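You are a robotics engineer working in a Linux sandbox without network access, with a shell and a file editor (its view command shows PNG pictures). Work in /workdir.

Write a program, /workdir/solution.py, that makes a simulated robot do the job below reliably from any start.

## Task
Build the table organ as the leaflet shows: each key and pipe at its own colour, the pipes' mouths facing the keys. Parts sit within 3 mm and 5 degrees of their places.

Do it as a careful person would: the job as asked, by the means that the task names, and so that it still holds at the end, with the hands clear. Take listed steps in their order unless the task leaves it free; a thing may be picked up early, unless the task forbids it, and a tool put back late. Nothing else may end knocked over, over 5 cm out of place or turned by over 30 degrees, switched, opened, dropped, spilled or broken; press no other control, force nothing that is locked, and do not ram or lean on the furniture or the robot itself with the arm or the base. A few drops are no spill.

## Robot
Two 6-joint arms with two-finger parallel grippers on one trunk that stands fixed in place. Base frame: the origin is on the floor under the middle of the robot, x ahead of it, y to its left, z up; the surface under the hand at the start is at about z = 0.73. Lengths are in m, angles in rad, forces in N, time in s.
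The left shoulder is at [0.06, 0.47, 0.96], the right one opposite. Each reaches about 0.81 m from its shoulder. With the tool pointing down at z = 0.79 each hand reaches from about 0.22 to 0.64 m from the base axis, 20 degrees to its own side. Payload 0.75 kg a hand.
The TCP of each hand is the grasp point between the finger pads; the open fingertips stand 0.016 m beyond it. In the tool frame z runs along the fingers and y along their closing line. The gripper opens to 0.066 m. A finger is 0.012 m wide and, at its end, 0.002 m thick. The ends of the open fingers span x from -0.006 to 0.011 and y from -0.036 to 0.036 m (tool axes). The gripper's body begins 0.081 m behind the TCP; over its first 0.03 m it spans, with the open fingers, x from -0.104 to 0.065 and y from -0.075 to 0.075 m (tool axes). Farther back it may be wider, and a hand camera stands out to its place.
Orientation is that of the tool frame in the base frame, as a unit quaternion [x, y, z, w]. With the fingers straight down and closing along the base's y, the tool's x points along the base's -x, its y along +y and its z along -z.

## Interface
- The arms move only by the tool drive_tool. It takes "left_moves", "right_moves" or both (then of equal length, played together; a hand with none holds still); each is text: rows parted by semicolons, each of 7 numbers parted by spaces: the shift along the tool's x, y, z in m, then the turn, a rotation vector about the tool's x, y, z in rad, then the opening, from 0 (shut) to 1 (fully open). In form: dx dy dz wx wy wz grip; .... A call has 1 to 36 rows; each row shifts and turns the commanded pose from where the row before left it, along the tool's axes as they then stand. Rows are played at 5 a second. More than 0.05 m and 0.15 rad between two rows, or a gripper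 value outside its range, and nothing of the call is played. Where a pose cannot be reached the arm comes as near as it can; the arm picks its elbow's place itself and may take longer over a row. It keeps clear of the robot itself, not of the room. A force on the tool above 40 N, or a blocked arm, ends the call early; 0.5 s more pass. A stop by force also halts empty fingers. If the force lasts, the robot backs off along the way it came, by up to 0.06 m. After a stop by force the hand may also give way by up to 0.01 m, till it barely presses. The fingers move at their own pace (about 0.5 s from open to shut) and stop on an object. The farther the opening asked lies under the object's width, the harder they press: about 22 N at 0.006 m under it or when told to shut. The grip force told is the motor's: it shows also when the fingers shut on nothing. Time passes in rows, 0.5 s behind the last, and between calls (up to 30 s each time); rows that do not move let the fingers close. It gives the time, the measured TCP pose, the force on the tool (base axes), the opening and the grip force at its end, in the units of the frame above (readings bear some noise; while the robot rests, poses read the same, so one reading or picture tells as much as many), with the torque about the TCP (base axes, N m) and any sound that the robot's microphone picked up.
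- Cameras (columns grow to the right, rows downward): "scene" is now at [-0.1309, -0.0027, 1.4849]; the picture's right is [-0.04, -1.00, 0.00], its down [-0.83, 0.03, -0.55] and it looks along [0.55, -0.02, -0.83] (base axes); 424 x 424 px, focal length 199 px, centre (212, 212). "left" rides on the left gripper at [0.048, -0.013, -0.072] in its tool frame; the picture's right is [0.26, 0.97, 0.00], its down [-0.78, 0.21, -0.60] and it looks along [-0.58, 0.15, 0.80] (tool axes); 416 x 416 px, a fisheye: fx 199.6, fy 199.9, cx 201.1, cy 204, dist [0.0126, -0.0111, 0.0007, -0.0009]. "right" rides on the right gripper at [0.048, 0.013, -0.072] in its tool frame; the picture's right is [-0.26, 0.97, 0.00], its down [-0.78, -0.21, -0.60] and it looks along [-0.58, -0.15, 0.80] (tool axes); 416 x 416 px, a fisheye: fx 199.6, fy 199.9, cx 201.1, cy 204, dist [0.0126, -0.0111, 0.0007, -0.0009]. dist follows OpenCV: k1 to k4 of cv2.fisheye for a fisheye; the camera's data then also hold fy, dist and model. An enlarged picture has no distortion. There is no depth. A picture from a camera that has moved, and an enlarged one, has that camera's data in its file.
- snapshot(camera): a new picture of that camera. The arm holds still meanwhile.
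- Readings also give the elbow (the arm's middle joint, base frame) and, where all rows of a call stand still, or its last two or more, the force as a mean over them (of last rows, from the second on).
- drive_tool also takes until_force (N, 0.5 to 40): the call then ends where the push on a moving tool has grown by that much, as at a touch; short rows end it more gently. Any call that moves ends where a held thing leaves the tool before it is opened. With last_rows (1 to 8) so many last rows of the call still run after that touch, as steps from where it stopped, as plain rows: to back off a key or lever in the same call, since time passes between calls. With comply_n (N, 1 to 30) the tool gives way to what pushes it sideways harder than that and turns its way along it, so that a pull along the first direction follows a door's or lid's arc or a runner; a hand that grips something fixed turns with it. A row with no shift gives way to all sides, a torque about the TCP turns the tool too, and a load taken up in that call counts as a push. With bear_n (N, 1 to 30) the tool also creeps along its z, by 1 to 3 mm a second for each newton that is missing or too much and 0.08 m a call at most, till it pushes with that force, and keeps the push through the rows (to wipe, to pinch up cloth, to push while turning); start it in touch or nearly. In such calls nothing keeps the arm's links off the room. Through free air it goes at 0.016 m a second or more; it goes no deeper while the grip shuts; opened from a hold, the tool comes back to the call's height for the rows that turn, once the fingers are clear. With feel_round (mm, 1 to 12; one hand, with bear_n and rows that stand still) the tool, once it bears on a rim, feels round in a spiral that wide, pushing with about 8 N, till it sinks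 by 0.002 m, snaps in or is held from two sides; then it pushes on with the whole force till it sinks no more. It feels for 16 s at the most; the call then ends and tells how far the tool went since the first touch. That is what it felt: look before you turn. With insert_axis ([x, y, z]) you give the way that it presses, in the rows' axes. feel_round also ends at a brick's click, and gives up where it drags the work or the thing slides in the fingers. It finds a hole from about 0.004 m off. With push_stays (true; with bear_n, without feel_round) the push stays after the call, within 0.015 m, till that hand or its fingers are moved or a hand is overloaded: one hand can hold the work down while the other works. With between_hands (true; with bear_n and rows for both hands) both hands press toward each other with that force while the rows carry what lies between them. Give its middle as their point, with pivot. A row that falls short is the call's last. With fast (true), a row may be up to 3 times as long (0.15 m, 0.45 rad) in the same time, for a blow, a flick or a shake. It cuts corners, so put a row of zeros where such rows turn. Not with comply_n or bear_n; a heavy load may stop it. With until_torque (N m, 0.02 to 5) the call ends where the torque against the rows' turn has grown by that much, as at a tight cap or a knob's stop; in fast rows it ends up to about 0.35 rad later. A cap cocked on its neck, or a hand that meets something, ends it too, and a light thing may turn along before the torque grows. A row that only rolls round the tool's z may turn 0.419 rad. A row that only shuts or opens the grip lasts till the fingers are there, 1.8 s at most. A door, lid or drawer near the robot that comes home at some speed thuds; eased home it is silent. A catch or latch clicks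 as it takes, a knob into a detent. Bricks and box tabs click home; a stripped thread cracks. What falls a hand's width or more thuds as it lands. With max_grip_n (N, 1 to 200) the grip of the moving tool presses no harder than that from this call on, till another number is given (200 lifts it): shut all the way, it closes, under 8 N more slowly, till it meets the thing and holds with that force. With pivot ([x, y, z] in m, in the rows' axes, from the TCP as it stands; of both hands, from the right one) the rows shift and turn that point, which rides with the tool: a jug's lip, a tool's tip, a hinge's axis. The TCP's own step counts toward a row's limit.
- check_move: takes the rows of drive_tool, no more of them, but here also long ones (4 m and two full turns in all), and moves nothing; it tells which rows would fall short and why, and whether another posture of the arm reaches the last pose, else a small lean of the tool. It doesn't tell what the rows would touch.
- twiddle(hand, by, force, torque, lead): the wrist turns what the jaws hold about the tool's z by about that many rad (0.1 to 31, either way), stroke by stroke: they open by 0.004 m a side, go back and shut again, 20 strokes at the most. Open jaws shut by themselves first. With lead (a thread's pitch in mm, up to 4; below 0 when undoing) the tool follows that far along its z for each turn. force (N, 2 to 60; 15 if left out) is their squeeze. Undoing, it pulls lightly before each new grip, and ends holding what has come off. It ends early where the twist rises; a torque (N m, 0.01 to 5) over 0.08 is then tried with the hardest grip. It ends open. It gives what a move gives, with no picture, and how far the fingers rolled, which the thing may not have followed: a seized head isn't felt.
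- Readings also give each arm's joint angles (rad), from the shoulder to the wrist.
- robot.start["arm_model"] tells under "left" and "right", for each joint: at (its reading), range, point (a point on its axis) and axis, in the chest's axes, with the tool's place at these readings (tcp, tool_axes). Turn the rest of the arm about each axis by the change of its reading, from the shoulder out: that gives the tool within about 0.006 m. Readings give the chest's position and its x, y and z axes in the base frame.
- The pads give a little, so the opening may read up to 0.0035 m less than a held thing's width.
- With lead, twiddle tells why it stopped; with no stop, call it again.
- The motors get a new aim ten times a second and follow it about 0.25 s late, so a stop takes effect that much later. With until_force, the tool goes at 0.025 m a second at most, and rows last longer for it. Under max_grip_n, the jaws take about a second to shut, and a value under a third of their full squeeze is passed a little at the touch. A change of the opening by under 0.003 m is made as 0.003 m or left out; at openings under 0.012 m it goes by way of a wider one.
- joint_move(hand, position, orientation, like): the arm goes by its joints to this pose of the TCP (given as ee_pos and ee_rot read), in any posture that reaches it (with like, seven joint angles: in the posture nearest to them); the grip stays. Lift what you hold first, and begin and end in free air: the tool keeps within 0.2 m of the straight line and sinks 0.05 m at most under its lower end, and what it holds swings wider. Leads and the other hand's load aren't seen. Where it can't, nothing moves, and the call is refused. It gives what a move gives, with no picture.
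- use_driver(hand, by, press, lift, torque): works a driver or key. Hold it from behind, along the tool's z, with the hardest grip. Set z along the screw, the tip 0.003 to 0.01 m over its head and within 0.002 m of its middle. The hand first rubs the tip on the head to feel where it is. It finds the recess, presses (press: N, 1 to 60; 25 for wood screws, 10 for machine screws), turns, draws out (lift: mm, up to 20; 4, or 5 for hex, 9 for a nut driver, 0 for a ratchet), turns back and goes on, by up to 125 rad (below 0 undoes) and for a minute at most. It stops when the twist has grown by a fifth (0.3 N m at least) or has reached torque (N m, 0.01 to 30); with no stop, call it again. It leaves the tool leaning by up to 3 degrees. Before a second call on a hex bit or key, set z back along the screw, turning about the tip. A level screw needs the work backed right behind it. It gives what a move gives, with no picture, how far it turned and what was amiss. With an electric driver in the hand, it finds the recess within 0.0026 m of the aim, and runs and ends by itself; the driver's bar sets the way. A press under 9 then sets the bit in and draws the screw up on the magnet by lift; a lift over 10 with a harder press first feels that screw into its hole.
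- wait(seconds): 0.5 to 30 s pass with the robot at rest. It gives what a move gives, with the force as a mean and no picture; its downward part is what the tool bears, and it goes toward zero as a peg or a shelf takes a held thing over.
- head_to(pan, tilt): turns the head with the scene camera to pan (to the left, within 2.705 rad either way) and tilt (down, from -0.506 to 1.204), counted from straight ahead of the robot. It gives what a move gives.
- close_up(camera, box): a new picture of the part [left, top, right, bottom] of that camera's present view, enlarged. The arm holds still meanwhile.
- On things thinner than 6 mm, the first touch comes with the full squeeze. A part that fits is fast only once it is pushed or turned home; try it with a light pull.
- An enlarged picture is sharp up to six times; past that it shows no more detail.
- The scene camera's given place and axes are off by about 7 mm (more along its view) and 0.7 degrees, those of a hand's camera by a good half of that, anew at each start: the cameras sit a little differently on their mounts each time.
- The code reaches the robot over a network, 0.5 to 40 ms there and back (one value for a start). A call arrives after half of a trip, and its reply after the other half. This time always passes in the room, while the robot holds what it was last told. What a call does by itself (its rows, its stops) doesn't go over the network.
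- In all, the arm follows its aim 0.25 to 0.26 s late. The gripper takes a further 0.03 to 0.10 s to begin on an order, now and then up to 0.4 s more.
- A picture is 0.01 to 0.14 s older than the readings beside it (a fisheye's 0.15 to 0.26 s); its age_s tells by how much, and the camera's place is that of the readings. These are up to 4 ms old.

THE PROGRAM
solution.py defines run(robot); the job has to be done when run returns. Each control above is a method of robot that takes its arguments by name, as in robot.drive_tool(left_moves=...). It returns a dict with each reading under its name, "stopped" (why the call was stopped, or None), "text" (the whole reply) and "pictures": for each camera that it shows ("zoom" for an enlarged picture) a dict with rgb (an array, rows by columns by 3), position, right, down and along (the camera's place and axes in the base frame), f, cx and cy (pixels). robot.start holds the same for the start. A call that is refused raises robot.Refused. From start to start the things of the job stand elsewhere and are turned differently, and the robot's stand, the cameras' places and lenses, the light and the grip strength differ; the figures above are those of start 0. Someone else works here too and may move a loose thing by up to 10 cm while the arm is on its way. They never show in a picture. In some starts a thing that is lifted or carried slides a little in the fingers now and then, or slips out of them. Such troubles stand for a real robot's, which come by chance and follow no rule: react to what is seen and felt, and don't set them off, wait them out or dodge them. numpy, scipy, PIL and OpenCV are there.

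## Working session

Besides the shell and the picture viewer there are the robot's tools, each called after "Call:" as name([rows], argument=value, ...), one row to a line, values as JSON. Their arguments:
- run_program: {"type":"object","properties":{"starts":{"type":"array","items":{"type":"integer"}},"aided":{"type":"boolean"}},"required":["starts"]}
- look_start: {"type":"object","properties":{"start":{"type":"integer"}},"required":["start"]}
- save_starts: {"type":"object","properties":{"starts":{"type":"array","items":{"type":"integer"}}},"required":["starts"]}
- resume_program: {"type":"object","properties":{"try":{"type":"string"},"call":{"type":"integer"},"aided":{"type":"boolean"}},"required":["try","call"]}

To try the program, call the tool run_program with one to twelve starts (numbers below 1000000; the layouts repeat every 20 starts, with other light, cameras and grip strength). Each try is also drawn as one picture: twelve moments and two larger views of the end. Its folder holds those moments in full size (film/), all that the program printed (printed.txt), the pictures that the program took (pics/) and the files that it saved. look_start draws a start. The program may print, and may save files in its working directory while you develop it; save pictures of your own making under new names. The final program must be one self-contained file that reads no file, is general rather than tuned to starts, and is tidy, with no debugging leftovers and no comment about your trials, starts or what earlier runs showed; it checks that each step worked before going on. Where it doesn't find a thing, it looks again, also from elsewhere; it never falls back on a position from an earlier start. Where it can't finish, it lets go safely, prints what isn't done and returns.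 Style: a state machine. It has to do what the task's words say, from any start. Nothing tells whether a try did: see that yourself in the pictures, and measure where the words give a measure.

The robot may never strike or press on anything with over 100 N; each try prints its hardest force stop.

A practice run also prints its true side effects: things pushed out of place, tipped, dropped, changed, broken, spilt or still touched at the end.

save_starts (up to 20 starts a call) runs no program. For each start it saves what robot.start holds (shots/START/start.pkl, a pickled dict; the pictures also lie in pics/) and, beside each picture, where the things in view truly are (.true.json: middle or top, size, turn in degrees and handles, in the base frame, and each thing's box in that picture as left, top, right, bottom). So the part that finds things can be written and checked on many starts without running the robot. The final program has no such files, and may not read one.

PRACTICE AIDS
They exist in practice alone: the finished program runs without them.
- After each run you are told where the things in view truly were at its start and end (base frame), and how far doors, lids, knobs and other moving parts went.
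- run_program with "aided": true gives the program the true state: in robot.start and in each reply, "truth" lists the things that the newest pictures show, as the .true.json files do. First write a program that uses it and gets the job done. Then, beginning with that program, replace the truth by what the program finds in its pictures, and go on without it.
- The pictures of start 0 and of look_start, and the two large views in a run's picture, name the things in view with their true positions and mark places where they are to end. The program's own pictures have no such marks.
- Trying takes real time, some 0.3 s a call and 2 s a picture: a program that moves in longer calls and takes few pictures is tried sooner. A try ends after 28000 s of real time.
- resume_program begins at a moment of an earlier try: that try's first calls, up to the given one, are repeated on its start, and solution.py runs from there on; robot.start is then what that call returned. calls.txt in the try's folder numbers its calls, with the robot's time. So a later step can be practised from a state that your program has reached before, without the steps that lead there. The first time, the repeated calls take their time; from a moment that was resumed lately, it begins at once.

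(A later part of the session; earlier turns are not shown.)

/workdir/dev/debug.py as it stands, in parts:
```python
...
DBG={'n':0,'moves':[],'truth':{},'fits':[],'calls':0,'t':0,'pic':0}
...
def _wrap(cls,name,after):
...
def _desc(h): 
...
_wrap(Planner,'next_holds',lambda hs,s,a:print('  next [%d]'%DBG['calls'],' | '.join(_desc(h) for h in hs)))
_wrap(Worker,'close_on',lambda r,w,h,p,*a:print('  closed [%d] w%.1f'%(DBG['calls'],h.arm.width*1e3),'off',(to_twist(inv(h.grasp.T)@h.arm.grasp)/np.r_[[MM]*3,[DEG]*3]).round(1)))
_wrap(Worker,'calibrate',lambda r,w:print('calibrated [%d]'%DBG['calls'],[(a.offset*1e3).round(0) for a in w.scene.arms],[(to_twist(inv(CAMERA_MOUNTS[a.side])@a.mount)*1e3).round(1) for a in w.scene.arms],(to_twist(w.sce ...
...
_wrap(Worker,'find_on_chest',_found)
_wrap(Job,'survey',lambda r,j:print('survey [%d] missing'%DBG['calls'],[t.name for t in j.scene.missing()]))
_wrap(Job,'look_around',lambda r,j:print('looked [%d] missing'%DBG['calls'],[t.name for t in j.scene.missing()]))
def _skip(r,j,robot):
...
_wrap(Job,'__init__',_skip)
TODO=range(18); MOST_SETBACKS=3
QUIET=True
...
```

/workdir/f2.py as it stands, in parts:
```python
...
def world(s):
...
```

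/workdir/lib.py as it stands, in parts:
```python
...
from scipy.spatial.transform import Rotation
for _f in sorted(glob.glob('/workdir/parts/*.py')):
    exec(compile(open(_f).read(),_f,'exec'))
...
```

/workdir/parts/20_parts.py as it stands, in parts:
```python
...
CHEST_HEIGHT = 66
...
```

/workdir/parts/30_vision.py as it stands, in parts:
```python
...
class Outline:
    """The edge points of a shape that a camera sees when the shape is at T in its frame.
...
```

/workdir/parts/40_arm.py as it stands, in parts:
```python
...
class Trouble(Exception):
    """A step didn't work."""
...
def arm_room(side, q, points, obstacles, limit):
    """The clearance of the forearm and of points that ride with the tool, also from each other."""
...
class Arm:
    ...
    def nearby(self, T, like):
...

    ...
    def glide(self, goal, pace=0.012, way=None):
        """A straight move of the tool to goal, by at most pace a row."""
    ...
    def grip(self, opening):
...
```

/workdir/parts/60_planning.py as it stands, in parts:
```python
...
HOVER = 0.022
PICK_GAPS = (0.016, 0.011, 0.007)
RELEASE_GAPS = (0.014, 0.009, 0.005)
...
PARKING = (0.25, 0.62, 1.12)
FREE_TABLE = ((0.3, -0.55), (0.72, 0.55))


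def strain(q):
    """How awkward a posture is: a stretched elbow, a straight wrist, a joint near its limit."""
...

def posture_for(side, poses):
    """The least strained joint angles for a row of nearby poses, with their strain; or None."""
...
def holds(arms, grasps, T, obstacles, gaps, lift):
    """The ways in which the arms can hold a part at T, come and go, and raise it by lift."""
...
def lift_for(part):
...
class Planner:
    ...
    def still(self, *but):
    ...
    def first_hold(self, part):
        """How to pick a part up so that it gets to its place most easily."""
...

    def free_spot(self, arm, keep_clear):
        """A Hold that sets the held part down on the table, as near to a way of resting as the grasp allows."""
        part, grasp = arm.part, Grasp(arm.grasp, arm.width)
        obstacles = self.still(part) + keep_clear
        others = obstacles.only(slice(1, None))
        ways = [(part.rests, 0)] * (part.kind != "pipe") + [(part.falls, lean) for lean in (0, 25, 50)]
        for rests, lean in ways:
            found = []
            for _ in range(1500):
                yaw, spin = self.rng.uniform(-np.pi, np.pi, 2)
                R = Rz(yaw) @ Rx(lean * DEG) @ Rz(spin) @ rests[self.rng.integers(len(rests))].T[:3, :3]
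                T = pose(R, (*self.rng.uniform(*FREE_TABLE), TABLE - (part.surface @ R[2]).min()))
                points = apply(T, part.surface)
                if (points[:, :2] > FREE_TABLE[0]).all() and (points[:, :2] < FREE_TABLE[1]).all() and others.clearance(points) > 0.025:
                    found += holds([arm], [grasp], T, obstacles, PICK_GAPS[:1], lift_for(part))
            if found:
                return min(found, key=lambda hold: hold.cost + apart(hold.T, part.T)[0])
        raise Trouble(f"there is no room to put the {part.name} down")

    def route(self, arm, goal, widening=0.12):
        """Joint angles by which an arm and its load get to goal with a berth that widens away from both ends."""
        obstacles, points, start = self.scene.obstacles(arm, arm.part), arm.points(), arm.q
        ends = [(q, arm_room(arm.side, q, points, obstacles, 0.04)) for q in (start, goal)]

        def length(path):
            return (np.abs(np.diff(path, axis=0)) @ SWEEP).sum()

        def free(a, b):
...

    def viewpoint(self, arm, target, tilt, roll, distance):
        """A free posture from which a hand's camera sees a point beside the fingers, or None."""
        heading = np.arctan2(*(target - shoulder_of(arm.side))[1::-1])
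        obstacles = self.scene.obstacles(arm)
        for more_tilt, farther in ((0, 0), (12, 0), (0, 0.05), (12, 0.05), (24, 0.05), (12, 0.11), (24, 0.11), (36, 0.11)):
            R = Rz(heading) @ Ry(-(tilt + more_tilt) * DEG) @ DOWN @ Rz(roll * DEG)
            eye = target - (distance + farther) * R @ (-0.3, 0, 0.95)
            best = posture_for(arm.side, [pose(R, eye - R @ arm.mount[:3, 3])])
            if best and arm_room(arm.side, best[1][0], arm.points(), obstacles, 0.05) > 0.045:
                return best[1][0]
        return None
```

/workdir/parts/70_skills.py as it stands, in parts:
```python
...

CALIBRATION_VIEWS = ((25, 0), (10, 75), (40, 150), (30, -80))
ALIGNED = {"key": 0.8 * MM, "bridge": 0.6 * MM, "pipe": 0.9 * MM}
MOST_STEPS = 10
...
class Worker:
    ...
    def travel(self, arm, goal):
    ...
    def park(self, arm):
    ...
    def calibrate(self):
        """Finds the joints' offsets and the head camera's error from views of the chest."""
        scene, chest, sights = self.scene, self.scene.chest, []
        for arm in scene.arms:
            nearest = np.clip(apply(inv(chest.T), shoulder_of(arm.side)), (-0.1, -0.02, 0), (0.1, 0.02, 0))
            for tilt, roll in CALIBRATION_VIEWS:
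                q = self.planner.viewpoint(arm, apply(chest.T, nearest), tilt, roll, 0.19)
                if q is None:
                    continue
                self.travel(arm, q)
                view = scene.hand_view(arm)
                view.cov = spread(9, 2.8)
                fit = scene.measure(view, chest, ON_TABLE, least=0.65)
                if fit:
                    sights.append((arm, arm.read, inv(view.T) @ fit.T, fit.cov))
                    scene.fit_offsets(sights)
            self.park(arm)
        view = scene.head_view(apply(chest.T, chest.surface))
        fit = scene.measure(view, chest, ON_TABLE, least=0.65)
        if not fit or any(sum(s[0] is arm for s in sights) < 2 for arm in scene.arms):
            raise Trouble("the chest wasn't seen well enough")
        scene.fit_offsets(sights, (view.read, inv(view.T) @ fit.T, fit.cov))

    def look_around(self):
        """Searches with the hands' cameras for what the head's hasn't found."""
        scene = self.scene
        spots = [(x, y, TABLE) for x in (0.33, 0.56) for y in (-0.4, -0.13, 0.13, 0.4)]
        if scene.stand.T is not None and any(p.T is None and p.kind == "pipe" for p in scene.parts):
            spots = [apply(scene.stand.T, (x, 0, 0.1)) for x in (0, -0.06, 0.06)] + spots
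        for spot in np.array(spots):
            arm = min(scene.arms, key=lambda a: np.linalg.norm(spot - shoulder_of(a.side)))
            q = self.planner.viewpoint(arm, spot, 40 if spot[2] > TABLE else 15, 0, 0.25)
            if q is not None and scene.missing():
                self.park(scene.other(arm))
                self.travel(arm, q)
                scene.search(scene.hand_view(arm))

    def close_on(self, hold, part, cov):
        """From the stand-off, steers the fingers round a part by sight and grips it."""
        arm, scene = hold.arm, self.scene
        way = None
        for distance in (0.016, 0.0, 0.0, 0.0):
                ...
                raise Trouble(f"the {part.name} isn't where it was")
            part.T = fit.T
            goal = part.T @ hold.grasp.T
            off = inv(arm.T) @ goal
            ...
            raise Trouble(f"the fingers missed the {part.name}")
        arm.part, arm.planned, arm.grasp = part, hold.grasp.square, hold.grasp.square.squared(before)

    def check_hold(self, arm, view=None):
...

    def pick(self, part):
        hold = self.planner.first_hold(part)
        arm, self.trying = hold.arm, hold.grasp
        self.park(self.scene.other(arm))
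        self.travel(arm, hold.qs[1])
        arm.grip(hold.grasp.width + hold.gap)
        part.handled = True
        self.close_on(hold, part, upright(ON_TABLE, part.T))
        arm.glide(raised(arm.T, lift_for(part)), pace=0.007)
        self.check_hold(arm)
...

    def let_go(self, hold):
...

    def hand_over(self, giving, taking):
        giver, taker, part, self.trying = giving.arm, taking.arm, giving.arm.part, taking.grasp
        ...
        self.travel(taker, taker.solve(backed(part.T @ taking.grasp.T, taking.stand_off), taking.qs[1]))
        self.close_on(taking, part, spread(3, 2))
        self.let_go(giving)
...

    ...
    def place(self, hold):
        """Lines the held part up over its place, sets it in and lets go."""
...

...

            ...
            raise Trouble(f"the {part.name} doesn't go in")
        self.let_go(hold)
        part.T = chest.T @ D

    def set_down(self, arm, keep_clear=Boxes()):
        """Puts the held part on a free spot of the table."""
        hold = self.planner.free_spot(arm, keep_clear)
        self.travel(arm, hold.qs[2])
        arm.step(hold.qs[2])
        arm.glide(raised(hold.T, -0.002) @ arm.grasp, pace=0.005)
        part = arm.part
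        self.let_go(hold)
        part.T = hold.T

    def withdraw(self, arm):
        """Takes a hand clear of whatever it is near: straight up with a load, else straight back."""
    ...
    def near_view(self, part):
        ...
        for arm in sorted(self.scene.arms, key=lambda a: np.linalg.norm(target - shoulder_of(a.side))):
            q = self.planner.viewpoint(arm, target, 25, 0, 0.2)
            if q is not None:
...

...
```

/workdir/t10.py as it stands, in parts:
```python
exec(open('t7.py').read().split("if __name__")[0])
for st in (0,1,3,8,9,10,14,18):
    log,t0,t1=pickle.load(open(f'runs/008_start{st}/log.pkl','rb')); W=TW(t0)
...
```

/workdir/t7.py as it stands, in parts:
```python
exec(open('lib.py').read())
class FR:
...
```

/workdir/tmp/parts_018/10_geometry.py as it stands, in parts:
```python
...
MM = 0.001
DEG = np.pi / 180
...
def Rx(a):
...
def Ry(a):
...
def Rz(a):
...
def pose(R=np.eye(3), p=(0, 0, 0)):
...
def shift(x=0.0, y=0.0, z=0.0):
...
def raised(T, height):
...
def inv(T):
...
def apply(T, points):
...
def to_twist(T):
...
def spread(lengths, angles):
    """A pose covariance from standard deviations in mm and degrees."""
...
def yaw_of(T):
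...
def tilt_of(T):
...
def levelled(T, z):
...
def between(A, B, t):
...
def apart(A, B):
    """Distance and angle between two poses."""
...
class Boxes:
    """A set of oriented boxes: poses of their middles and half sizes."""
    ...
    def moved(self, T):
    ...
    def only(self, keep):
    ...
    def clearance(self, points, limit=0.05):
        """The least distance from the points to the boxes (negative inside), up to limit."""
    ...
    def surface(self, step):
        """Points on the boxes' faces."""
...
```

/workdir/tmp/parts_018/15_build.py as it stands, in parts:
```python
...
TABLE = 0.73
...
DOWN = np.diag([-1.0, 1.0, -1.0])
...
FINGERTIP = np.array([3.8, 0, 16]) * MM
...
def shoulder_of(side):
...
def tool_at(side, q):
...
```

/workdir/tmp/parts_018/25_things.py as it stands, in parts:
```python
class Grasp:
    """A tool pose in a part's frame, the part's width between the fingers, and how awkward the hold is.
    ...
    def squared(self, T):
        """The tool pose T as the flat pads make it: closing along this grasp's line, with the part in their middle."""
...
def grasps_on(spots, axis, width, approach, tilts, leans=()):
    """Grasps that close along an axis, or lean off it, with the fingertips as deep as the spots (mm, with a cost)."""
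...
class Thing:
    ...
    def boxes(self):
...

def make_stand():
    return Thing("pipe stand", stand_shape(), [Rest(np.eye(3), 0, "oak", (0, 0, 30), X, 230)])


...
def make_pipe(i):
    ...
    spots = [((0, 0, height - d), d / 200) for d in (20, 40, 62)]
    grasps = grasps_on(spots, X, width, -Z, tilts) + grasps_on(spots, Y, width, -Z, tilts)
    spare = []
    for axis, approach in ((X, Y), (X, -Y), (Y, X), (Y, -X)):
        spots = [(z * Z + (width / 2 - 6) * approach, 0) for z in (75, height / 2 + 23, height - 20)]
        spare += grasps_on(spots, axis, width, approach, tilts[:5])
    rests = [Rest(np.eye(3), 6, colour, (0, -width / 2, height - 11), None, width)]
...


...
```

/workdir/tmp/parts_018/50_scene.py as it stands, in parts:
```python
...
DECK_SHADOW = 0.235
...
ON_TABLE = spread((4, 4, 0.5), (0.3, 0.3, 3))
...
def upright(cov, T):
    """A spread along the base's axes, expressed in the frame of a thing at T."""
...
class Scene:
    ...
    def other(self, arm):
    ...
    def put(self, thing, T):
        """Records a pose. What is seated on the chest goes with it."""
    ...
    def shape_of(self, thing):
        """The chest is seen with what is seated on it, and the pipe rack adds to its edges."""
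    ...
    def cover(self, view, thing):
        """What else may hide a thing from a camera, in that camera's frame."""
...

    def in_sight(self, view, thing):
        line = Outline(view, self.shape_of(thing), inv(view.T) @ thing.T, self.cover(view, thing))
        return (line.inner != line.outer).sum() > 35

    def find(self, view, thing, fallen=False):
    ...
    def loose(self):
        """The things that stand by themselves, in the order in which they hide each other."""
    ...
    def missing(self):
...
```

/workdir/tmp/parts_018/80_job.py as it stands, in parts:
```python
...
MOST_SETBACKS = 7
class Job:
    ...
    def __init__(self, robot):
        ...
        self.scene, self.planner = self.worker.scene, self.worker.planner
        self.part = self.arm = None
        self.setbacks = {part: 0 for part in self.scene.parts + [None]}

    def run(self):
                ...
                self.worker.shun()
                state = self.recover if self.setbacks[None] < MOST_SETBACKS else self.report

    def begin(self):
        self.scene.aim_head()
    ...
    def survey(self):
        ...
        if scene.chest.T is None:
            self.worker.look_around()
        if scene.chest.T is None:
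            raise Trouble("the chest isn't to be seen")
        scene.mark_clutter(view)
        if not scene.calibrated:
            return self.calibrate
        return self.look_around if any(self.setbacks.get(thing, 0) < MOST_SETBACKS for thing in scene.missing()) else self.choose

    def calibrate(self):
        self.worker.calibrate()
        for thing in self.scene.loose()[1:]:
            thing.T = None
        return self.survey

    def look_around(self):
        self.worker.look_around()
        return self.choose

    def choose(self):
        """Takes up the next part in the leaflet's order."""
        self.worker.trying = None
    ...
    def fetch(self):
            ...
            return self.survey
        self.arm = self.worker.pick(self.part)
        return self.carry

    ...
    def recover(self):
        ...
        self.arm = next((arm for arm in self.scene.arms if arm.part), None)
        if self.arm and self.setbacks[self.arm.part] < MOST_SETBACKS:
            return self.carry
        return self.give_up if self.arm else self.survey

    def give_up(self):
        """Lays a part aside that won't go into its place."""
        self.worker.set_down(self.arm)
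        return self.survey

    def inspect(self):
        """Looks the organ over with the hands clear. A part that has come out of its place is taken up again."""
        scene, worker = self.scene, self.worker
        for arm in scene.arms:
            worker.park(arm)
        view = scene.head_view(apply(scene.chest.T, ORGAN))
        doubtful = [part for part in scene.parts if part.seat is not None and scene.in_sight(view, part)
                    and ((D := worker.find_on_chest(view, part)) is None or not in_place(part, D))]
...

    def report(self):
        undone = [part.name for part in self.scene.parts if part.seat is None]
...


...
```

View /workdir/tmp/show.png

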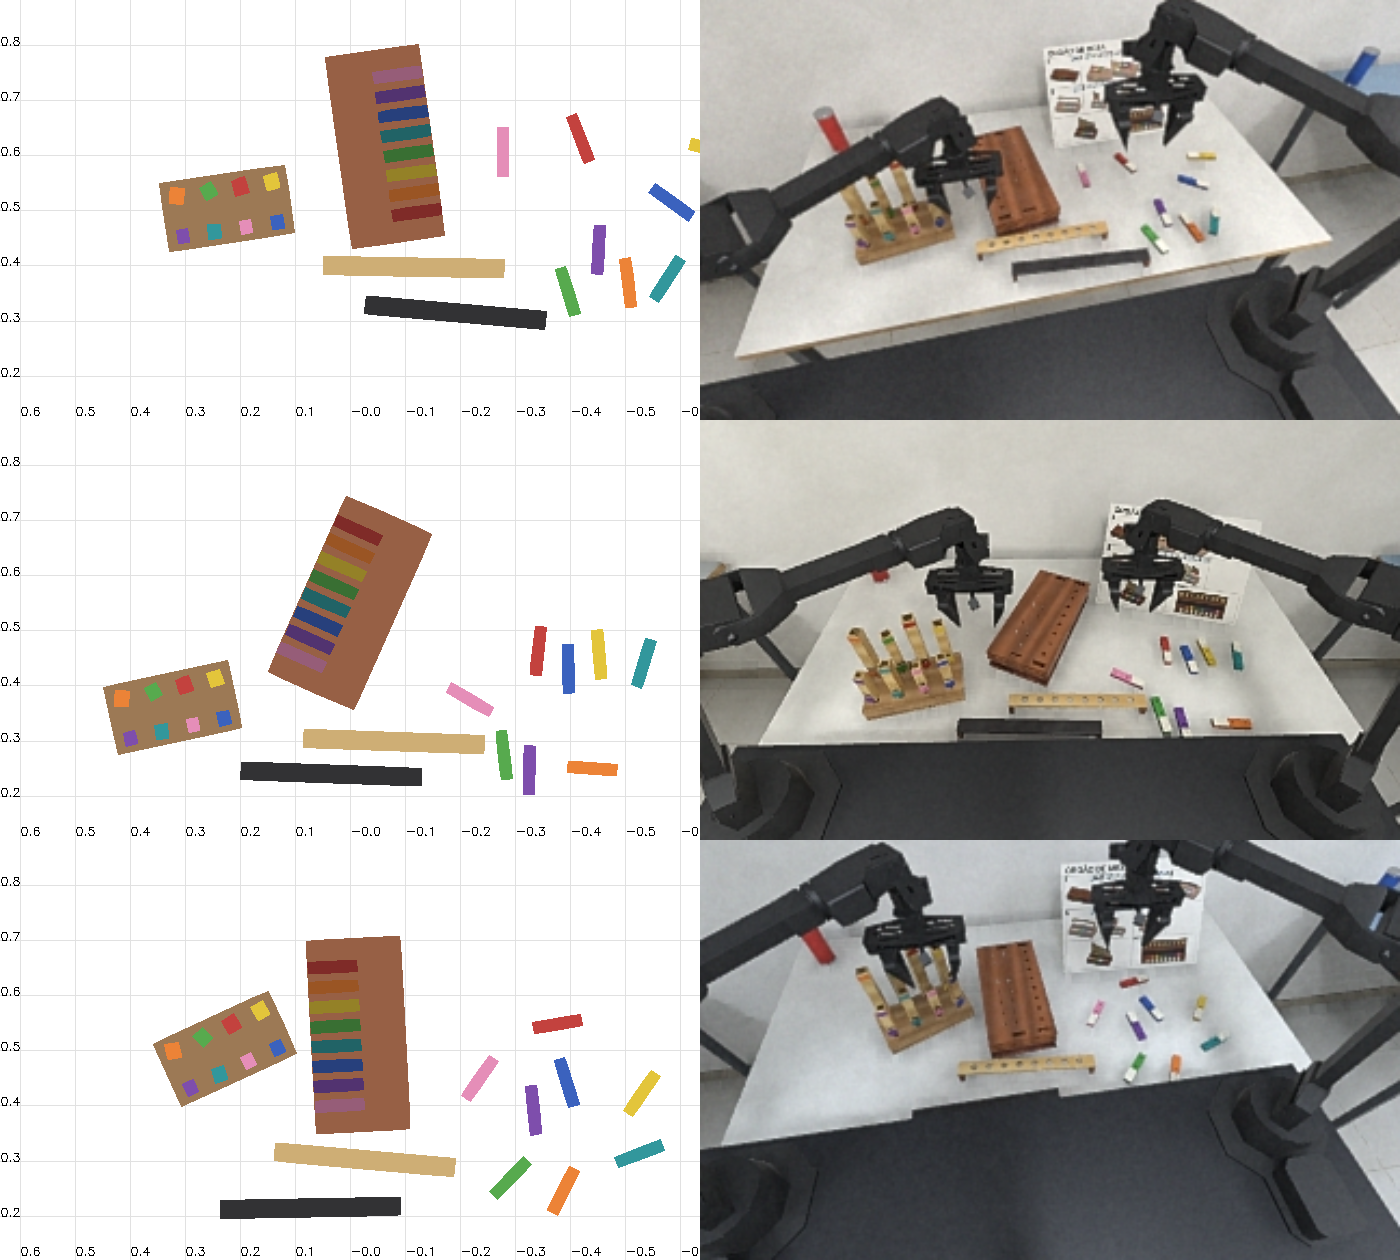

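```bash
cd /workdir && python - <<'P'
def sub(f,a,b,n=1):
    s=open(f).read(); assert s.count(a)>=1,(f,a); open(f,'w').write(s.replace(a,b) if n==0 else s.replace(a,b,n))
f='parts/25_things.py'
sub(f,'''def make_stand():''','''def pin_grasps(key):
    """Grasps of the chest by the two pins that take a key."""
    middle = apply(key.homes[0], key.feet.mean(0)) / MM
    return grasps_on([(middle + 2.5 * Z, 0)], Y, 34, -Z, (0, -15, 15, -30, 30, -45, 45))


def make_stand():''')
f='parts/60_planning.py'
sub(f,"FREE_TABLE = ((0.3, -0.55), (0.72, 0.55))\n","FREE_TABLE = ((0.27, -0.55), (0.72, 0.55))\nEASY_ENOUGH = 2.2\nPULLS = np.arange(0.02, 0.25, 0.02)\n")
s=open(f).read()
a=s.index("    def free_spot"); b=s.index("    def route")
s=s[:a]+'''    def free_spot(self, arm, part, grasp, keep_clear):
        """A Hold that sets a part down on the table, as near to a way of resting as the grasp allows; or None."""
        obstacles = self.still(part) + keep_clear
        others = obstacles.only(slice(1, None))
        ways = [(part.rests, 0)] * (part.kind != "pipe") + [(part.falls, lean) for lean in (0, 25, 50)]
        for rests, lean in ways:
            found = []
            for _ in range(6000 if part.kind == "bridge" else 1500):
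                yaw, spin = self.rng.uniform(-np.pi, np.pi, 2)
                R = Rz(yaw) @ Rx(lean * DEG) @ Rz(spin) @ rests[self.rng.integers(len(rests))].T[:3, :3]
                T = pose(R, (*self.rng.uniform(*FREE_TABLE), TABLE - (part.surface @ R[2]).min()))
                points = apply(T, part.surface)
                if (points[:, :2] > FREE_TABLE[0]).all() and (points[:, :2] < FREE_TABLE[1]).all() and others.clearance(points) > 0.025:
                    found += holds([arm], [grasp], T, obstacles, PICK_GAPS[:1], lift_for(part))
            if found:
                return min(found, key=lambda hold: hold.cost + apart(hold.T, part.T)[0] - 15 * others.clearance(apply(hold.T, part.surface)))
        return None

    def aside_hold(self, part, keep_clear):
        """How to pick a part up so that it can be set down elsewhere."""
        picks = self.picks(part)
        options = [(pick.cost + spot.cost + 10 * tilt_of(spot.T), pick)
                   for arm in self.scene.arms for pick in [p for p in picks if p.arm is arm][:3]
                   if (spot := self.free_spot(arm, part, pick.grasp.square, keep_clear))]
        if not options:
            raise Trouble(f"the {part.name} can't be moved out of the way")
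        return min(options, key=lambda option: option[0])[1]

    def within_reach(self, chest_T):
        """Whether every part that is still to come can be set into its place when the chest is at chest_T."""
        scene = self.scene
        obstacles = self.still(scene.chest, *scene.parts) + scene.chest.shape.boxes.moved(chest_T)
        jobs = []
        for part in scene.parts:
            jobs += [(part, obstacles)] * (part.seat is None)
            obstacles += part.shape.boxes.moved(chest_T @ part.homes[0])
        return all(any(hold.cost < EASY_ENOUGH for home in part.homes for grasp in part.square
                       for hold in holds(scene.arms, [grasp], chest_T @ home, around, RELEASE_GAPS, part.depth + HOVER))
                   for part, around in sorted(jobs, key=lambda job: -(chest_T @ job[0].homes[0])[0, 3]))

    def pull(self):
        """The shortest pull that brings all places within reach: the Holds of the chest at its two ends, and its lane.

        The pull's line runs through the chest's middle, so that the chest doesn't turn.
        """
        scene, chest = self.scene, self.scene.chest
        fixed = self.still(chest, *scene.parts)
        options = []
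        for key in (part for part in scene.parts if part.kind == "key" and part.seat is None):
            line = chest.T[:3, :3] @ apply(key.homes[0], key.feet.mean(0))
            line *= -np.sign(line[0]) / np.linalg.norm(line)
            starts = holds(scene.arms, pin_grasps(key), chest.T, self.still(), PICK_GAPS, 0.0)
            options += [(distance + 0.03 * starts[0].cost, distance, line, starts) for distance in PULLS] if starts else []
        for _, distance, line, starts in sorted(options, key=lambda option: option[0]):
            goal = shift(*(distance + 0.015) * line) @ chest.T
            lane = sum((chest.shape.boxes.moved(between(chest.T, goal, t)) for t in np.linspace(0.3, 1, 4)), Boxes())
            upper = apply(goal, chest.surface[chest.surface[:, 2] > -0.05])
            if upper[:, 0].min() < DECK_SHADOW or fixed.clearance(upper) < 0.012:
                continue
            for start in starts[:6] if self.within_reach(shift(*distance * line) @ chest.T) else ():
                ends = holds([start.arm], [start.grasp], goal, self.still(chest) + chest.shape.boxes.moved(goal), PICK_GAPS, 0.0)
                if ends and np.abs(ends[0].qs[0] - start.qs[0]).max() < 1.3:
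                    return start, ends[0], lane
        raise Trouble("the chest can't be brought within reach")

'''+s[b:]
a=s.index("    def viewpoint")
s=s[:a]+'''    def viewpoint(self, arm, target, tilt, distance, roll=0, swing=0):
        """A free posture from which a hand's camera sees a point beside the fingers, or None."""
        heading = np.arctan2(*(target - shoulder_of(arm.side))[1::-1]) + swing * DEG
        obstacles = self.scene.obstacles(arm)
        for more_tilt, farther in ((0, 0), (12, 0), (0, 0.05), (12, 0.05), (24, 0.05), (12, 0.11), (24, 0.11), (36, 0.11)):
            R = Rz(heading) @ Ry(-(tilt + more_tilt) * DEG) @ DOWN @ Rz(roll * DEG)
            eye = target - (distance + farther) * R @ (-0.3, 0, 0.95)
            best = posture_for(arm.side, [pose(R, eye - R @ arm.mount[:3, 3])])
            if best and arm_room(arm.side, best[1][0], arm.points(), obstacles, 0.05) > 0.045:
                return best[1][0]
        return None

    def calibration_postures(self, arm):
        """Postures from which a hand's camera sees much of the chest, each unlike the ones before it."""
        chest, view, found = self.scene.chest, copy(self.lenses[arm.side]), []
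        for x, tilt, roll, swing in product((-0.09, 0, 0.09), (10, 35), (0, 75, 150, -80), (-30, 0, 30)):
            q = self.viewpoint(arm, apply(chest.T, x * X), tilt, 0.19, roll, swing)
            if q is not None:
                view.T = tool_at(arm.side, q) @ arm.mount
                found.append((q, self.scene.showing(view, chest) * np.exp(-2 * strain(q))))
        chosen = []
        while found and len(chosen) < 8:
            novelty = [min((np.linalg.norm((q - c) * (2, 2, 2, 1, 1.5, 0.35)) for c in chosen), default=1) for q, _ in found]
            chosen.append(found.pop(np.argmax(np.multiply(novelty, [worth for _, worth in found])))[0])
        return chosen
'''
open(f,'w').write(s)
f='parts/50_scene.py'
sub(f,'''    def in_sight(self, view, thing):
        line = Outline(view, self.shape_of(thing), inv(view.T) @ thing.T, self.cover(view, thing))
        return (line.inner != line.outer).sum() > 35
''','''    def showing(self, view, thing):
        """How many points of a thing's outline a camera should see."""
        line = Outline(view, self.shape_of(thing), inv(view.T) @ thing.T, self.cover(view, thing))
        return (line.inner != line.outer).sum()

    def in_sight(self, view, thing):
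        return self.showing(view, thing) > 35
''')
f='parts/70_skills.py'
sub(f,"CALIBRATION_VIEWS = ((25, 0), (10, 75), (40, 150), (30, -80))\n","CALIBRATION_VIEWS = 4\n")
sub(f,'''            nearest = np.clip(apply(inv(chest.T), shoulder_of(arm.side)), (-0.1, -0.02, 0), (0.1, 0.02, 0))
            for tilt, roll in CALIBRATION_VIEWS:
                q = self.planner.viewpoint(arm, apply(chest.T, nearest), tilt, roll, 0.19)
                if q is None:
                    continue
''','''            for q in self.planner.calibration_postures(arm):
                if sum(sight[0] is arm for sight in sights) == CALIBRATION_VIEWS:
                    break
''')
sub(f,"40 if spot[2] > TABLE else 15, 0, 0.25)","40 if spot[2] > TABLE else 15, 0.25)")
sub(f,"target, 25, 0, 0.2)","target, 25, 0.2)")
sub(f,'''"""From the stand-off, steers the fingers round a part by sight and grips it."""''','''"""From the stand-off, steers the fingers round a thing by sight and grips it. Gives the tool's pose on it."""''')
sub(f,"            part.T = fit.T\n            goal = part.T @ hold.grasp.T","            scene.put(part, fit.T)\n            goal = part.T @ hold.grasp.T")
sub(f,'''        arm.part, arm.planned, arm.grasp = part, hold.grasp.square, hold.grasp.square.squared(before)
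''','''        return before

    def take(self, hold, part, cov):
        arm, square = hold.arm, hold.grasp.square
        arm.grasp = square.squared(self.close_on(hold, part, cov))
        arm.part, arm.planned = part, square
''')
sub(f,'''    def pick(self, part):
        hold = self.planner.first_hold(part)
        arm, self.trying = hold.arm, hold.grasp
        self.park(self.scene.other(arm))
        self.travel(arm, hold.qs[1])
        arm.grip(hold.grasp.width + hold.gap)
        part.handled = True
        self.close_on(hold, part, upright(ON_TABLE, part.T))
''','''    def reach_for(self, hold):
        arm, self.trying = hold.arm, hold.grasp
        self.park(self.scene.other(arm))
        self.travel(arm, hold.qs[1])
        arm.grip(hold.grasp.width + hold.gap)

    def pick(self, hold, part):
        arm, part.handled = hold.arm, True
        self.reach_for(hold)
        self.take(hold, part, upright(ON_TABLE, part.T))
''')
sub(f,"self.close_on(taking, part, spread(3, 2))","self.take(taking, part, spread(3, 2))")
sub(f,'''    def hand_over(self''','''    def pull_chest(self, start, end):
        """Slides the chest over the table by two of its pins."""
        arm, chest = start.arm, self.scene.chest
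        self.reach_for(start)
        grasp = self.close_on(start, chest, ON_TABLE)
        arm.glide(shift(*end.T[:3, 3] - start.T[:3, 3]) @ arm.T, pace=0.004)
        self.scene.put(chest, levelled(arm.T @ inv(grasp), TABLE + CHEST_HEIGHT * MM))
        self.let_go(end)

    def hand_over(self''')
sub(f,'''    def set_down(self, arm, keep_clear=Boxes()):
        """Puts the held part on a free spot of the table."""
        hold = self.planner.free_spot(arm, keep_clear)
''','''    def set_down(self, arm, keep_clear):
        """Puts the held part on a free spot of the table."""
        part = arm.part
        hold = self.planner.free_spot(arm, part, Grasp(arm.grasp, arm.width), keep_clear)
        if not hold:
            raise Trouble(f"there is no room to put the {part.name} down")
''')
sub(f,"        part = arm.part\n        self.let_go(hold)\n        part.T = hold.T\n",'''        self.let_go(hold)
        part.T = hold.T

    def let_down(self, arm):
        """Lowers the held part onto whatever is under it and lets go."""
        obstacles, points, drop = self.scene.obstacles(arm, arm.part), arm.points(), 0.0
        while obstacles.clearance(apply(raised(arm.T, -drop), points)) > 0.003 and arm.nearby(raised(arm.T, -drop - 0.003), arm.q):
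            drop += 0.003
        arm.glide(raised(arm.T, -drop), pace=0.005)
        arm.part = None
        self.withdraw(arm)
''')
f='parts/80_job.py'
sub(f,'''        self.part = self.arm = None
''','''        self.part = self.arm = None
        self.arranged, self.lane = None, Boxes()
''')
sub(f,"else self.report\n\n    def begin","else self.report\n\n    def begin")
sub(f,"for thing in scene.missing()) else self.choose","for thing in scene.missing()) else self.arrange")
sub(f,'''        self.worker.look_around()
        return self.choose
''','''        self.worker.look_around()
        return self.arrange

    def arrange(self):
        """Pulls the chest nearer if a place on it is out of reach, after laying aside what is in its way."""
        scene, chest = self.scene, self.scene.chest
        if self.arranged is None or np.abs(chest.T - self.arranged).max() > 0.02:
            self.arranged = chest.T
            if not self.planner.within_reach(chest.T):
                start, end, self.lane = self.planner.pull()
                self.part = self.arranged = None
                for part in scene.loose()[1:-1]:
                    if part.T is not None and self.lane.clearance(apply(part.T, part.surface)) < 0.015:
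                        self.arm = self.worker.pick(self.planner.aside_hold(part, self.lane), part)
                        return self.lay_aside
                self.worker.pull_chest(start, end)
                return self.survey
        self.lane = Boxes()
        return self.choose
''')
sub(f,"self.worker.pick(self.part)","self.worker.pick(self.planner.first_hold(self.part), self.part)")
sub(f,'''        if self.arm and self.setbacks[self.arm.part] < MOST_SETBACKS:
            return self.carry
        return self.give_up if self.arm else self.survey

    def give_up(self):
        """Lays a part aside that won't go into its place."""
        self.worker.set_down(self.arm)
        return self.survey
''','''        if self.arm and self.arm.part is self.part and self.setbacks[self.part] < MOST_SETBACKS:
            return self.carry
        return self.lay_aside if self.arm else self.survey

    def lay_aside(self):
        """Puts down a part that is in the way, or that won't go into its place."""
        self.worker.set_down(self.arm, self.lane)
        return self.survey
''')
sub(f,"MOST_SETBACKS else self.report","MOST_SETBACKS else self.give_up")
sub(f,'''    def report(self):''','''    def give_up(self):
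        """Frees the hands as gently as may be."""
        for arm in self.scene.arms:
            try:
                if arm.part:
                    self.worker.let_down(arm)
                self.worker.park(arm)
            except (Trouble, self.robot.Refused) as trouble:
                print(f"Setback: {trouble}.")
        return self.report

    def report(self):''')
sub('dev/debug.py',"_wrap(Worker,'close_on',lambda r,w,h,p,*a:print('  closed [%d] w%.1f'%(DBG['calls'],h.arm.width*1e3),'off',(to_twist(inv(h.grasp.T)@h.arm.grasp)","""_wrap(Planner,'pull',lambda r,s:print('pull [%d]'%DBG['calls'],_desc(r[0]),(r[1].T-r[0].T)[:2,3]*1e3))
_wrap(Planner,'aside_hold',lambda h,s,p,k:print('aside [%d]'%DBG['calls'],p.name,_desc(h)))
_wrap(Worker,'set_down',lambda r,w,a,k:print('  set down [%d]'%DBG['calls'],a.T[:3,3]*1e3))
_wrap(Worker,'close_on',lambda r,w,h,p,*a:print('  closed [%d] w%.1f'%(DBG['calls'],h.arm.width*1e3),'off',(to_twist(inv(h.grasp.T)@r)""")
sub('dev/debug.py',"[t.name for t in j.scene.missing()]))\n_wrap(Job,'look_around'","[t.name for t in j.scene.missing()],'chest',j.scene.chest.T[:2,3]*1e3,'%.1f'%(yaw_of(j.scene.chest.T)/DEG)))\n_wrap(Job,'look_around'")
P
cat > f4.py <<'P'
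exec(open('f2.py').read().split("if __name__")[0])
for s in map(int,sys.argv[1:]):
    w=world(s); sc=w.scene; pl=w.planner; t=time.time(); ok=pl.within_reach(sc.chest.T); print(s,ok,'%.0fs'%(time.time()-t),[len(pl.calibration_postures(a)) for a in sc.arms],'%.0fs'%(time.time()-t),flush=True)
    while not ok:
        a,b,lane=pl.pull(); print('  pull',a.arm.side,apply(a.grasp.T,FINGERTIP).round(3),((b.T-a.T)[:2,3]*1e3).round(0),'%.2f %.2f %.0fs'%(a.cost,b.cost,time.time()-t),flush=True)
        bl=[p for p in sc.parts if p.T is not None and lane.clearance(apply(p.T,p.surface))<.015]
        if not bl: sc.chest.T=b.T; ok=pl.within_reach(b.T); continue
        p=bl[0]; h=pl.aside_hold(p,lane); sp=pl.free_spot(h.arm,p,h.grasp.square,lane); print('  aside',p.name,h.arm.side,sp.T[:3,3].round(2),int(yaw_of(sp.T)/DEG),int(tilt_of(sp.T)/DEG),'%.2f %.2f %.0fs'%(h.cost,sp.cost,time.time()-t),flush=True); p.T=sp.T
P
(python f4.py 9 14 18 > tmp/fa.txt 2>&1 &) ; python f4.py 0 1 2 3 4 5 6 7 8 10 11 12 13 15 16 17 19 2>&1 | tr '\n' ';'; sleep 30; cat tmp/fa.txt
```

```text
0 True 0s [8, 8] 1s;1 True 0s [8, 8] 2s;2 True 0s [8, 8] 2s;3 True 0s [8, 8] 1s;4 True 0s [8, 8] 2s;5 True 0s [8, 8] 2s;6 True 0s [8, 8] 2s;7 True 0s [8, 8] 2s;8 True 0s [8, 8] 2s;10 True 0s [8, 8] 1s;11 False 0s [8, 8] 1s;  pull left [ 0.018 -0.023  0.005] [-61. -44.] 0.61 0.59 2s;  aside green key right [ 0.61 -0.41  0.73] 6 0 0.05 0.05 3s;  pull left [ 0.018 -0.023  0.005] [-61. -44.] 0.61 0.59 4s;  aside pink key right [ 0.3  -0.19  0.73] -177 0 0.07 0.07 5s;  pull left [ 0.018 -0.023  0.005] [-61. -44.] 0.61 0.59 6s;  aside pipe rack right [ 0.58 -0.4   0.81] -136 78 0.09 0.09 35s;  pull left [ 0.018 -0.023  0.005] [-61. -44.] 0.61 0.59 35s;12 False 0s [8, 8] 1s;  pull right [ 0.126 -0.023  0.002] [ -6. -35.]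 0.50 0.50 2s;  aside green key right [ 0.34 -0.25  0.73] -104 0 0.05 0.05 3s;  pull right [ 0.126 -0.023  0.002] [ -6. -35.] 0.50 0.50 3s;13 True 0s [8, 8] 2s;15 True 0s [8, 8] 2s;16 True 0s [8, 8] 2s;17 True 0s [8, 8] 1s;19 True 0s [8, 8] 1s;9 False 0s [8, 8] 1s
  pull right [-0.126 -0.023  0.004] [-166.  -55.] 0.52 0.52 2s
  aside key rail right [ 0.5  -0.33  0.73] 179 0 0.00 0.00 18s
  pull right [-0.126 -0.023  0.004] [-166.  -55.] 0.52 0.52 18s
  aside pipe rack left [0.32 0.21 0.73] 81 0 0.90 0.09 38s
  pull right [-0.126 -0.023  0.004] [-166.  -55.] 0.52 0.52 38s
14 False 0s [8, 8] 1s
  pull left [-0.018 -0.023  0.006] [-49. -26.] 0.85 0.76 2s
  aside pipe rack right [ 0.58 -0.36  0.73] 103 0 0.00 0.00 12s
  pull left [-0.018 -0.023  0.006] [-49. -26.] 0.85 0.76 12s
18 False 0s [8, 8] 1s
  pull left [ 0.126 -0.023  0.004] [-74.  10.] 0.52 0.52 2s
  aside pipe rack left [0.33 0.34 0.73] -90 0 0.00 0.01 12s
  pull left [ 0.126 -0.023  0.004] [-74.  10.] 0.52 0.52 12s
```

```bash
cd /workdir && cat > f5.py <<'P'
exec(open('f2.py').read().split("if __name__")[0])
for s in map(int,sys.argv[1:]):
    w=world(s); sc=w.scene; T=sc.chest.T
    obstacles = w.planner.still(sc.chest, *sc.parts) + sc.chest.shape.boxes.moved(T); out=[]
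    for p in sc.parts:
        H=sorted([h for home in p.homes for h in holds(sc.arms,p.square,T@home,obstacles,RELEASE_GAPS,p.depth+HOVER)],key=lambda h:h.cost)
        if not H or H[0].cost>1.2: out.append((p.name,len(H))+((round(H[0].cost,2),round(max(map(strain,H[0].qs)),2),H[0].gap,H[0].stand_off,H[0].arm.side,H[0].grasp.T[:3,2].round(1).tolist(),H[0].qs[0].round(1).tolist()) if H else ()))
        obstacles += p.shape.boxes.moved(T@p.homes[0])
    print(s,*out,sep='\n   ')
P
python f5.py 11 12 7 4 10
```

```text
11
   ('yellow pipe', 5, np.float64(2.47), np.float64(0.0), 0.005, 0.05, 'left', [0.0, 1.0, -0.2], [0.8, 0.7, 1.5, -1.9, 0.8, -0.9])
   ('green pipe', 5, np.float64(1.96), np.float64(0.0), 0.005, 0.05, 'left', [0.0, 1.0, -0.2], [0.9, 0.8, 1.3, -1.8, 0.9, -1.0])
   ('teal pipe', 7, np.float64(1.54), np.float64(0.0), 0.005, 0.05, 'left', [0.0, 1.0, -0.2], [0.9, 0.9, 1.2, -1.7, 0.9, 2.0])
   ('blue pipe', 16, np.float64(1.45), np.float64(0.05), 0.005, 0.05, 'left', [0.0, 1.0, -0.2], [1.0, 1.0, 0.9, -1.6, 0.9, 1.9])
12
   ('yellow pipe', 10, np.float64(2.47), np.float64(0.0), 0.005, 0.05, 'left', [0.0, 1.0, -0.2], [1.0, 0.9, 1.1, -1.6, 1.0, 1.9])
7
4
10
```

```bash
cd /workdir && python - <<'P'
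def sub(f,a,b,n=1):
    s=open(f).read(); assert s.count(a)>=1,(f,a); open(f,'w').write(s.replace(a,b) if n==0 else s.replace(a,b,n))
f='parts/25_things.py'
sub(f,'''grasps_on(spots, Y, width, -Z, tilts)
''','''grasps_on(spots, Y, width, -Z, tilts)
    for side in (-1, 1):
        shallow = [((0, -4.5 * side, height - d), 0.3) for d in (20, 40)]
        grasps += grasps_on(shallow, X, width, -Z, side * np.array([50, 65, 80]))
''')
f='parts/60_planning.py'
sub(f,'''        ways = [(part.rests, 0)] * (part.kind != "pipe") + [(part.falls, lean) for lean in (0, 25, 50)]
''','''        ways = [(part.falls, lean) for lean in (0, 25, 50)] if part.kind == "pipe" else [(part.rests, 0), (part.falls, 0)]
''')
sub(f,"others.clearance(points) > 0.025:","others.clearance(points) > 0.015:")
sub(f,"for _ in range(6000 if part.kind == \"bridge\" else 1500):\n","for _ in range(8000):\n                if len(found) == 40:\n                    break\n")
sub(f,"- 15 * others.clearance","- 30 * others.clearance")
f='parts/80_job.py'
sub(f,"if not self.planner.within_reach(chest.T):","if self.setbacks[None] < MOST_SETBACKS - 2 and not self.planner.within_reach(chest.T):")
P
python f5.py 11 12 | cut -c1-150; (python f4.py 9 14 18 > tmp/fa.txt 2>&1 &) ; python f2.py 11 12 7; sleep 5; cat tmp/fa.txt; python t10.py; sed -i 's/MOST_SETBACKS=3/MOST_SETBACKS=4/' dev/debug.py; ./build.sh dev/debug.py dev/todo.py
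```

```text
11
   ('yellow pipe', 13, np.float64(1.5), np.float64(0.0), 0.005, 0.05, 'left', [0.0, 1.0, -0.2], [0.8, 0.7, 1.5, -1.9, 0.8, -0.9])
   ('green pipe', 13, np.float64(1.5), np.float64(0.0), 0.005, 0.05, 'left', [0.0, 1.0, -0.2], [0.9, 0.8, 1.4, -1.8, 0.9, -1.0])
   ('teal pipe', 16, np.float64(1.31), np.float64(0.0), 0.005, 0.05, 'left', [0.0, 0.9, -0.4], [0.9, 0.8, 1.1, -1.3, 0.8, -1.5])
   ('blue pipe', 28, np.float64(1.25), np.float64(0.03), 0.009, 0.05, 'left', [0.0, 1.0, -0.2], [1.0, 1.0, 0.9, -1.6, 0.9, 1.9])
12
   ('yellow pipe', 25, np.float64(1.5), np.float64(0.0), 0.005, 0.05, 'left', [0.0, 1.0, -0.2], [1.0, 0.9, 1.1, -1.6, 1.0, -1.2])
11 [0.55 0.06]  -92 hhhh.... .h ...h.hhh stand [0.45 0.39] -113 worst 2.1 24s
12 [ 0.53 -0.04]  -89 hhh..... .. ...hhhhh stand [0.56 0.33] -73 worst 2.1 22s
 7 [ 0.51 -0.03]  -90 h....... .. ...hhhhh stand [0.53 0.3 ] -100 worst 2.0 24s
9 False 0s [8, 8] 1s
  pull right [-0.126 -0.023  0.004] [-166.  -55.] 0.52 0.52 1s
  aside key rail right [ 0.46 -0.34  0.73] -3 0 0.00 0.00 12s
  pull right [-0.126 -0.023  0.004] [-166.  -55.] 0.52 0.52 13s
  aside pipe rack right [0.32 0.17 0.73] -99 0 0.09 0.58 23s
  pull right [-0.126 -0.023  0.004] [-166.  -55.] 0.52 0.52 23s
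14 False 0s [8, 8] 2s
  pull left [-0.018 -0.023  0.006] [-49. -26.] 0.85 0.76 2s
  aside pipe rack right [ 0.6  -0.34  0.73] 114 0 0.00 0.00 6s
  pull left [-0.018 -0.023  0.006] [-49. -26.] 0.85 0.76 6s
18 False 0s [8, 8] 1s
  pull left [ 0.126 -0.023  0.004] [-74.  10.] 0.52 0.52 2s
  aside pipe rack left [0.34 0.36 0.73] -101 0 0.00 0.00 7s
  pull left [ 0.126 -0.023  0.004] [-74.  10.] 0.52 0.52 7s
0 2.9 [] (array([0.418, 0.299, 0.712]), 92) 1.6 []
1 2.9 ['key rail'] (array([0.472, 0.349, 0.749]), 119) 1.4 ['key rail']
3 3.2 [] (array([0.441, 0.355, 0.723]), 98) 1.3 []
8 2.8 [] (array([0.406, 0.294, 0.726]), 92) 1.4 []
9 4.2 [] (array([0.492, 0.231, 0.719]), 99) 1.9 []
10 4.2 ['purple pipe', 'teal pipe', 'orange pipe'] (array([0.554, 0.182, 0.731]), 60) 1.3 ['purple pipe', 'teal pipe', 'orange pipe']
14 3.4 [] (array([0.365, 0.32 , 0.72 ]), 101) 1.2 []
18 2.9 [] (array([0.497, 0.226, 0.725]), 114) 1.7 []
```

```bash
cd /workdir && mkdir -p tmp/old && sed 's#/workdir/parts/#/workdir/tmp/parts_018/#' lib.py > tmp/old/lib.py && sed "s#open('lib.py')#open('tmp/old/lib.py')#" t7.py > tmp/old/t7.py && sed "s#open('t7.py')#open('tmp/old/t7.py')#; s/(0,1,3,8,9,10,14,18)/(1,10)/" t10.py > tmp/old/t10.py && python tmp/old/t10.py
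```

```text
1 3.1 ['key rail'] (array([0.472, 0.349, 0.749]), 119) 1.6 ['key rail']
10 3.8 ['purple pipe', 'teal pipe', 'orange pipe'] (array([0.554, 0.182, 0.731]), -120) 1.2 ['purple pipe', 'teal pipe', 'orange pipe']
```

Call:
run_program(starts=[9,1], aided=true)

```text
start 9: the program ran to its end; ended at 1162 s after 1254 calls; force stops 0; side effects: none; picture: runs/019_start9/film.png
truly, at the start (base frame, m): organ wind chest middle [0.617, -0.064, 0.769], turned 8.0 degrees; black key rail middle [0.315, -0.192, 0.748], turned -95.0 degrees; pipe rack board middle [0.398, -0.116, 0.75], turned -91.0 degrees; red organ key middle [0.632, -0.419, 0.738], turned -69.0 degrees; orange organ key middle [0.369, -0.506, 0.738], turned 97.0 degrees; yellow organ key middle [0.612, -0.662, 0.738], turned 167.0 degrees; green organ key middle [0.354, -0.396, 0.738], turned -73.0 degrees; teal organ key middle [0.376, -0.577, 0.738], turned 57.0 degrees; blue organ key middle [0.516, -0.585, 0.738], turned -36.0 degrees; purple organ key middle [0.43, -0.452, 0.738], turned -93.0 degrees; pink organ key middle [0.607, -0.278, 0.738], turned 90.0 degrees; red lipped organ pipe middle [0.545, 0.199, 0.841], turned -73.0 degrees; orange lipped organ pipe middle [0.527, 0.315, 0.833], turned -95.0 degrees; yellow lipped organ pipe middle [0.553, 0.142, 0.825], turned -76.0 degrees; green lipped organ pipe middle [0.536, 0.256, 0.821], turned -61.0 degrees; teal lipped organ pipe middle [0.465, 0.246, 0.815], turned -87.0 degrees
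truly, at the end (base frame, m): organ wind chest middle [0.567, -0.093, 0.769], turned 12.0 degrees; black key rail middle [0.57, -0.101, 0.805], turned 12.0 degrees; pipe rack board middle [0.557, -0.039, 0.806], turned 12.0 degrees; red organ key middle [0.453, -0.158, 0.804], turned 12.0 degrees; orange organ key middle [0.369, -0.506, 0.738], turned 97.0 degrees; yellow organ key middle [0.612, -0.662, 0.738], turned 167.0 degrees; green organ key middle [0.354, -0.396, 0.738], turned -73.0 degrees; teal organ key middle [0.376, -0.577, 0.738], turned 57.0 degrees; blue organ key middle [0.516, -0.585, 0.738], turned -36.0 degrees; purple organ key middle [0.43, -0.452, 0.738], turned -93.0 degrees; pink organ key middle [0.607, -0.278, 0.738], turned 90.0 degrees; red lipped organ pipe middle [0.433, -0.066, 0.891], turned 12.0 degrees; orange lipped organ pipe middle [0.469, -0.058, 0.883], turned 11.0 degrees; yellow lipped organ pipe middle [0.503, -0.051, 0.875], turned 11.0 degrees; green lipped organ pipe middle [0.539, -0.044, 0.872], turned 12.0 degrees; teal lipped organ pipe middle [0.575, -0.036, 0.865], turned 12.0 degrees
Setback: the right arm was stopped: stopped in row 9 (right hand): the held thing left the tool; the commanded pose is now the measured one.
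Setback: the right arm was stopped: stopped in row 13 (right hand): the held thing left the tool; the commanded pose is now the measured one.
Setback: no hand can reach the orange key.
Setback: no hand can reach the orange key.
Setback: no hand can reach the orange key.
Setback: no hand can reach the orange key.
Setback: no hand can reach the yellow key.
Setback: no hand can reach the yellow key.
Setback: no hand can reach the yellow key.
Setback: no hand can reach the yellow key.
Setback: no hand can reach the green key.
Setback: no hand can reach the green key.
   onchest 1254 blue pipe [ 0.   0.1  0.  -0.   0.2 -0.7] 0.84/41 0.82/41 
Not in place: orange key, yellow key, green key, teal key, blue key, purple key, pink key, purple pipe, pink pipe.
real 1421s cpu 214s

start 1: the program ran to its end; ended at 1198 s after 1343 calls; force stops 0; side effects: none; picture: runs/019_start1/film.png
truly, at the start (base frame, m): organ wind chest middle [0.45, -0.051, 0.769], turned -89.0 degrees; black key rail middle [0.225, 0.056, 0.748], turned -91.0 degrees; pipe rack board middle [0.282, 0.026, 0.75], turned -92.0 degrees; red organ key middle [0.457, -0.342, 0.738], turned -75.0 degrees; orange organ key middle [0.286, -0.421, 0.738], turned -82.0 degrees; yellow organ key middle [0.483, -0.553, 0.738], turned 108.0 degrees; green organ key middle [0.249, -0.194, 0.738], turned -91.0 degrees; teal organ key middle [0.303, -0.5, 0.738], turned 90.0 degrees; blue organ key middle [0.435, -0.399, 0.738], turned -101.0 degrees; purple organ key middle [0.33, -0.268, 0.738], turned -84.0 degrees; pink organ key middle [0.451, -0.284, 0.738], turned -105.0 degrees; red lipped organ pipe middle [0.517, 0.313, 0.841], turned -54.0 degrees; orange lipped organ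 pipe middle [0.463, 0.415, 0.833], turned -76.0 degrees; yellow lipped organ pipe middle [0.545, 0.262, 0.825], turned -57.0 degrees; green lipped organ pipe middle [0.49, 0.364, 0.821], turned -42.0 degrees; teal lipped organ pipe middle [0.426, 0.33, 0.815], turned -68.0 degrees
truly, at the end (base frame, m): organ wind chest middle [0.451, -0.05, 0.769], turned -89.0 degrees; black key rail middle [0.444, -0.05, 0.805], turned -89.0 degrees; pipe rack board middle [0.508, -0.049, 0.806], turned -89.0 degrees; red organ key middle [0.409, 0.075, 0.804], turned -89.0 degrees; orange organ key middle [0.409, 0.04, 0.804], turned -89.0 degrees; yellow organ key middle [0.411, 0.003, 0.804], turned -89.0 degrees; green organ key middle [0.411, -0.032, 0.804], turned -89.0 degrees; teal organ key middle [0.411, -0.069, 0.804], turned -89.0 degrees; blue organ key middle [0.413, -0.105, 0.804], turned -89.0 degrees; purple organ key middle [0.33, -0.268, 0.738], turned -84.0 degrees; pink organ key middle [0.414, -0.176, 0.804], turned -89.0 degrees; red lipped organ pipe middle [0.504, 0.077, 0.891], turned -89.0 degrees; orange lipped organ pipe middle [0.505, 0.041, 0.883], turned -89.0 degrees; yellow lipped organ pipe middle [0.505, 0.004, 0.875], turned -89.0 degrees; green lipped organ pipe middle [0.506, -0.031, 0.872], turned -89.0 degrees; teal lipped organ pipe middle [0.506, -0.067, 0.865], turned -90.0 degrees
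Setback: no hand can reach the purple key.
Setback: no hand can reach the purple key.
Setback: no hand can reach the purple key.
Setback: no hand can reach the purple key.
Setback: the key rail doesn't go in.
Setback: the key rail doesn't go in.
Setback: the key rail doesn't go in.
Setback: the orange pipe doesn't sit right.
   onchest 1340 pink pipe [ 0.3  0.1  0.2 -0.2  0.1 -1.1] 0.85/75 0.85/76 
Not in place: purple key.
real 1459s cpu 130s
```

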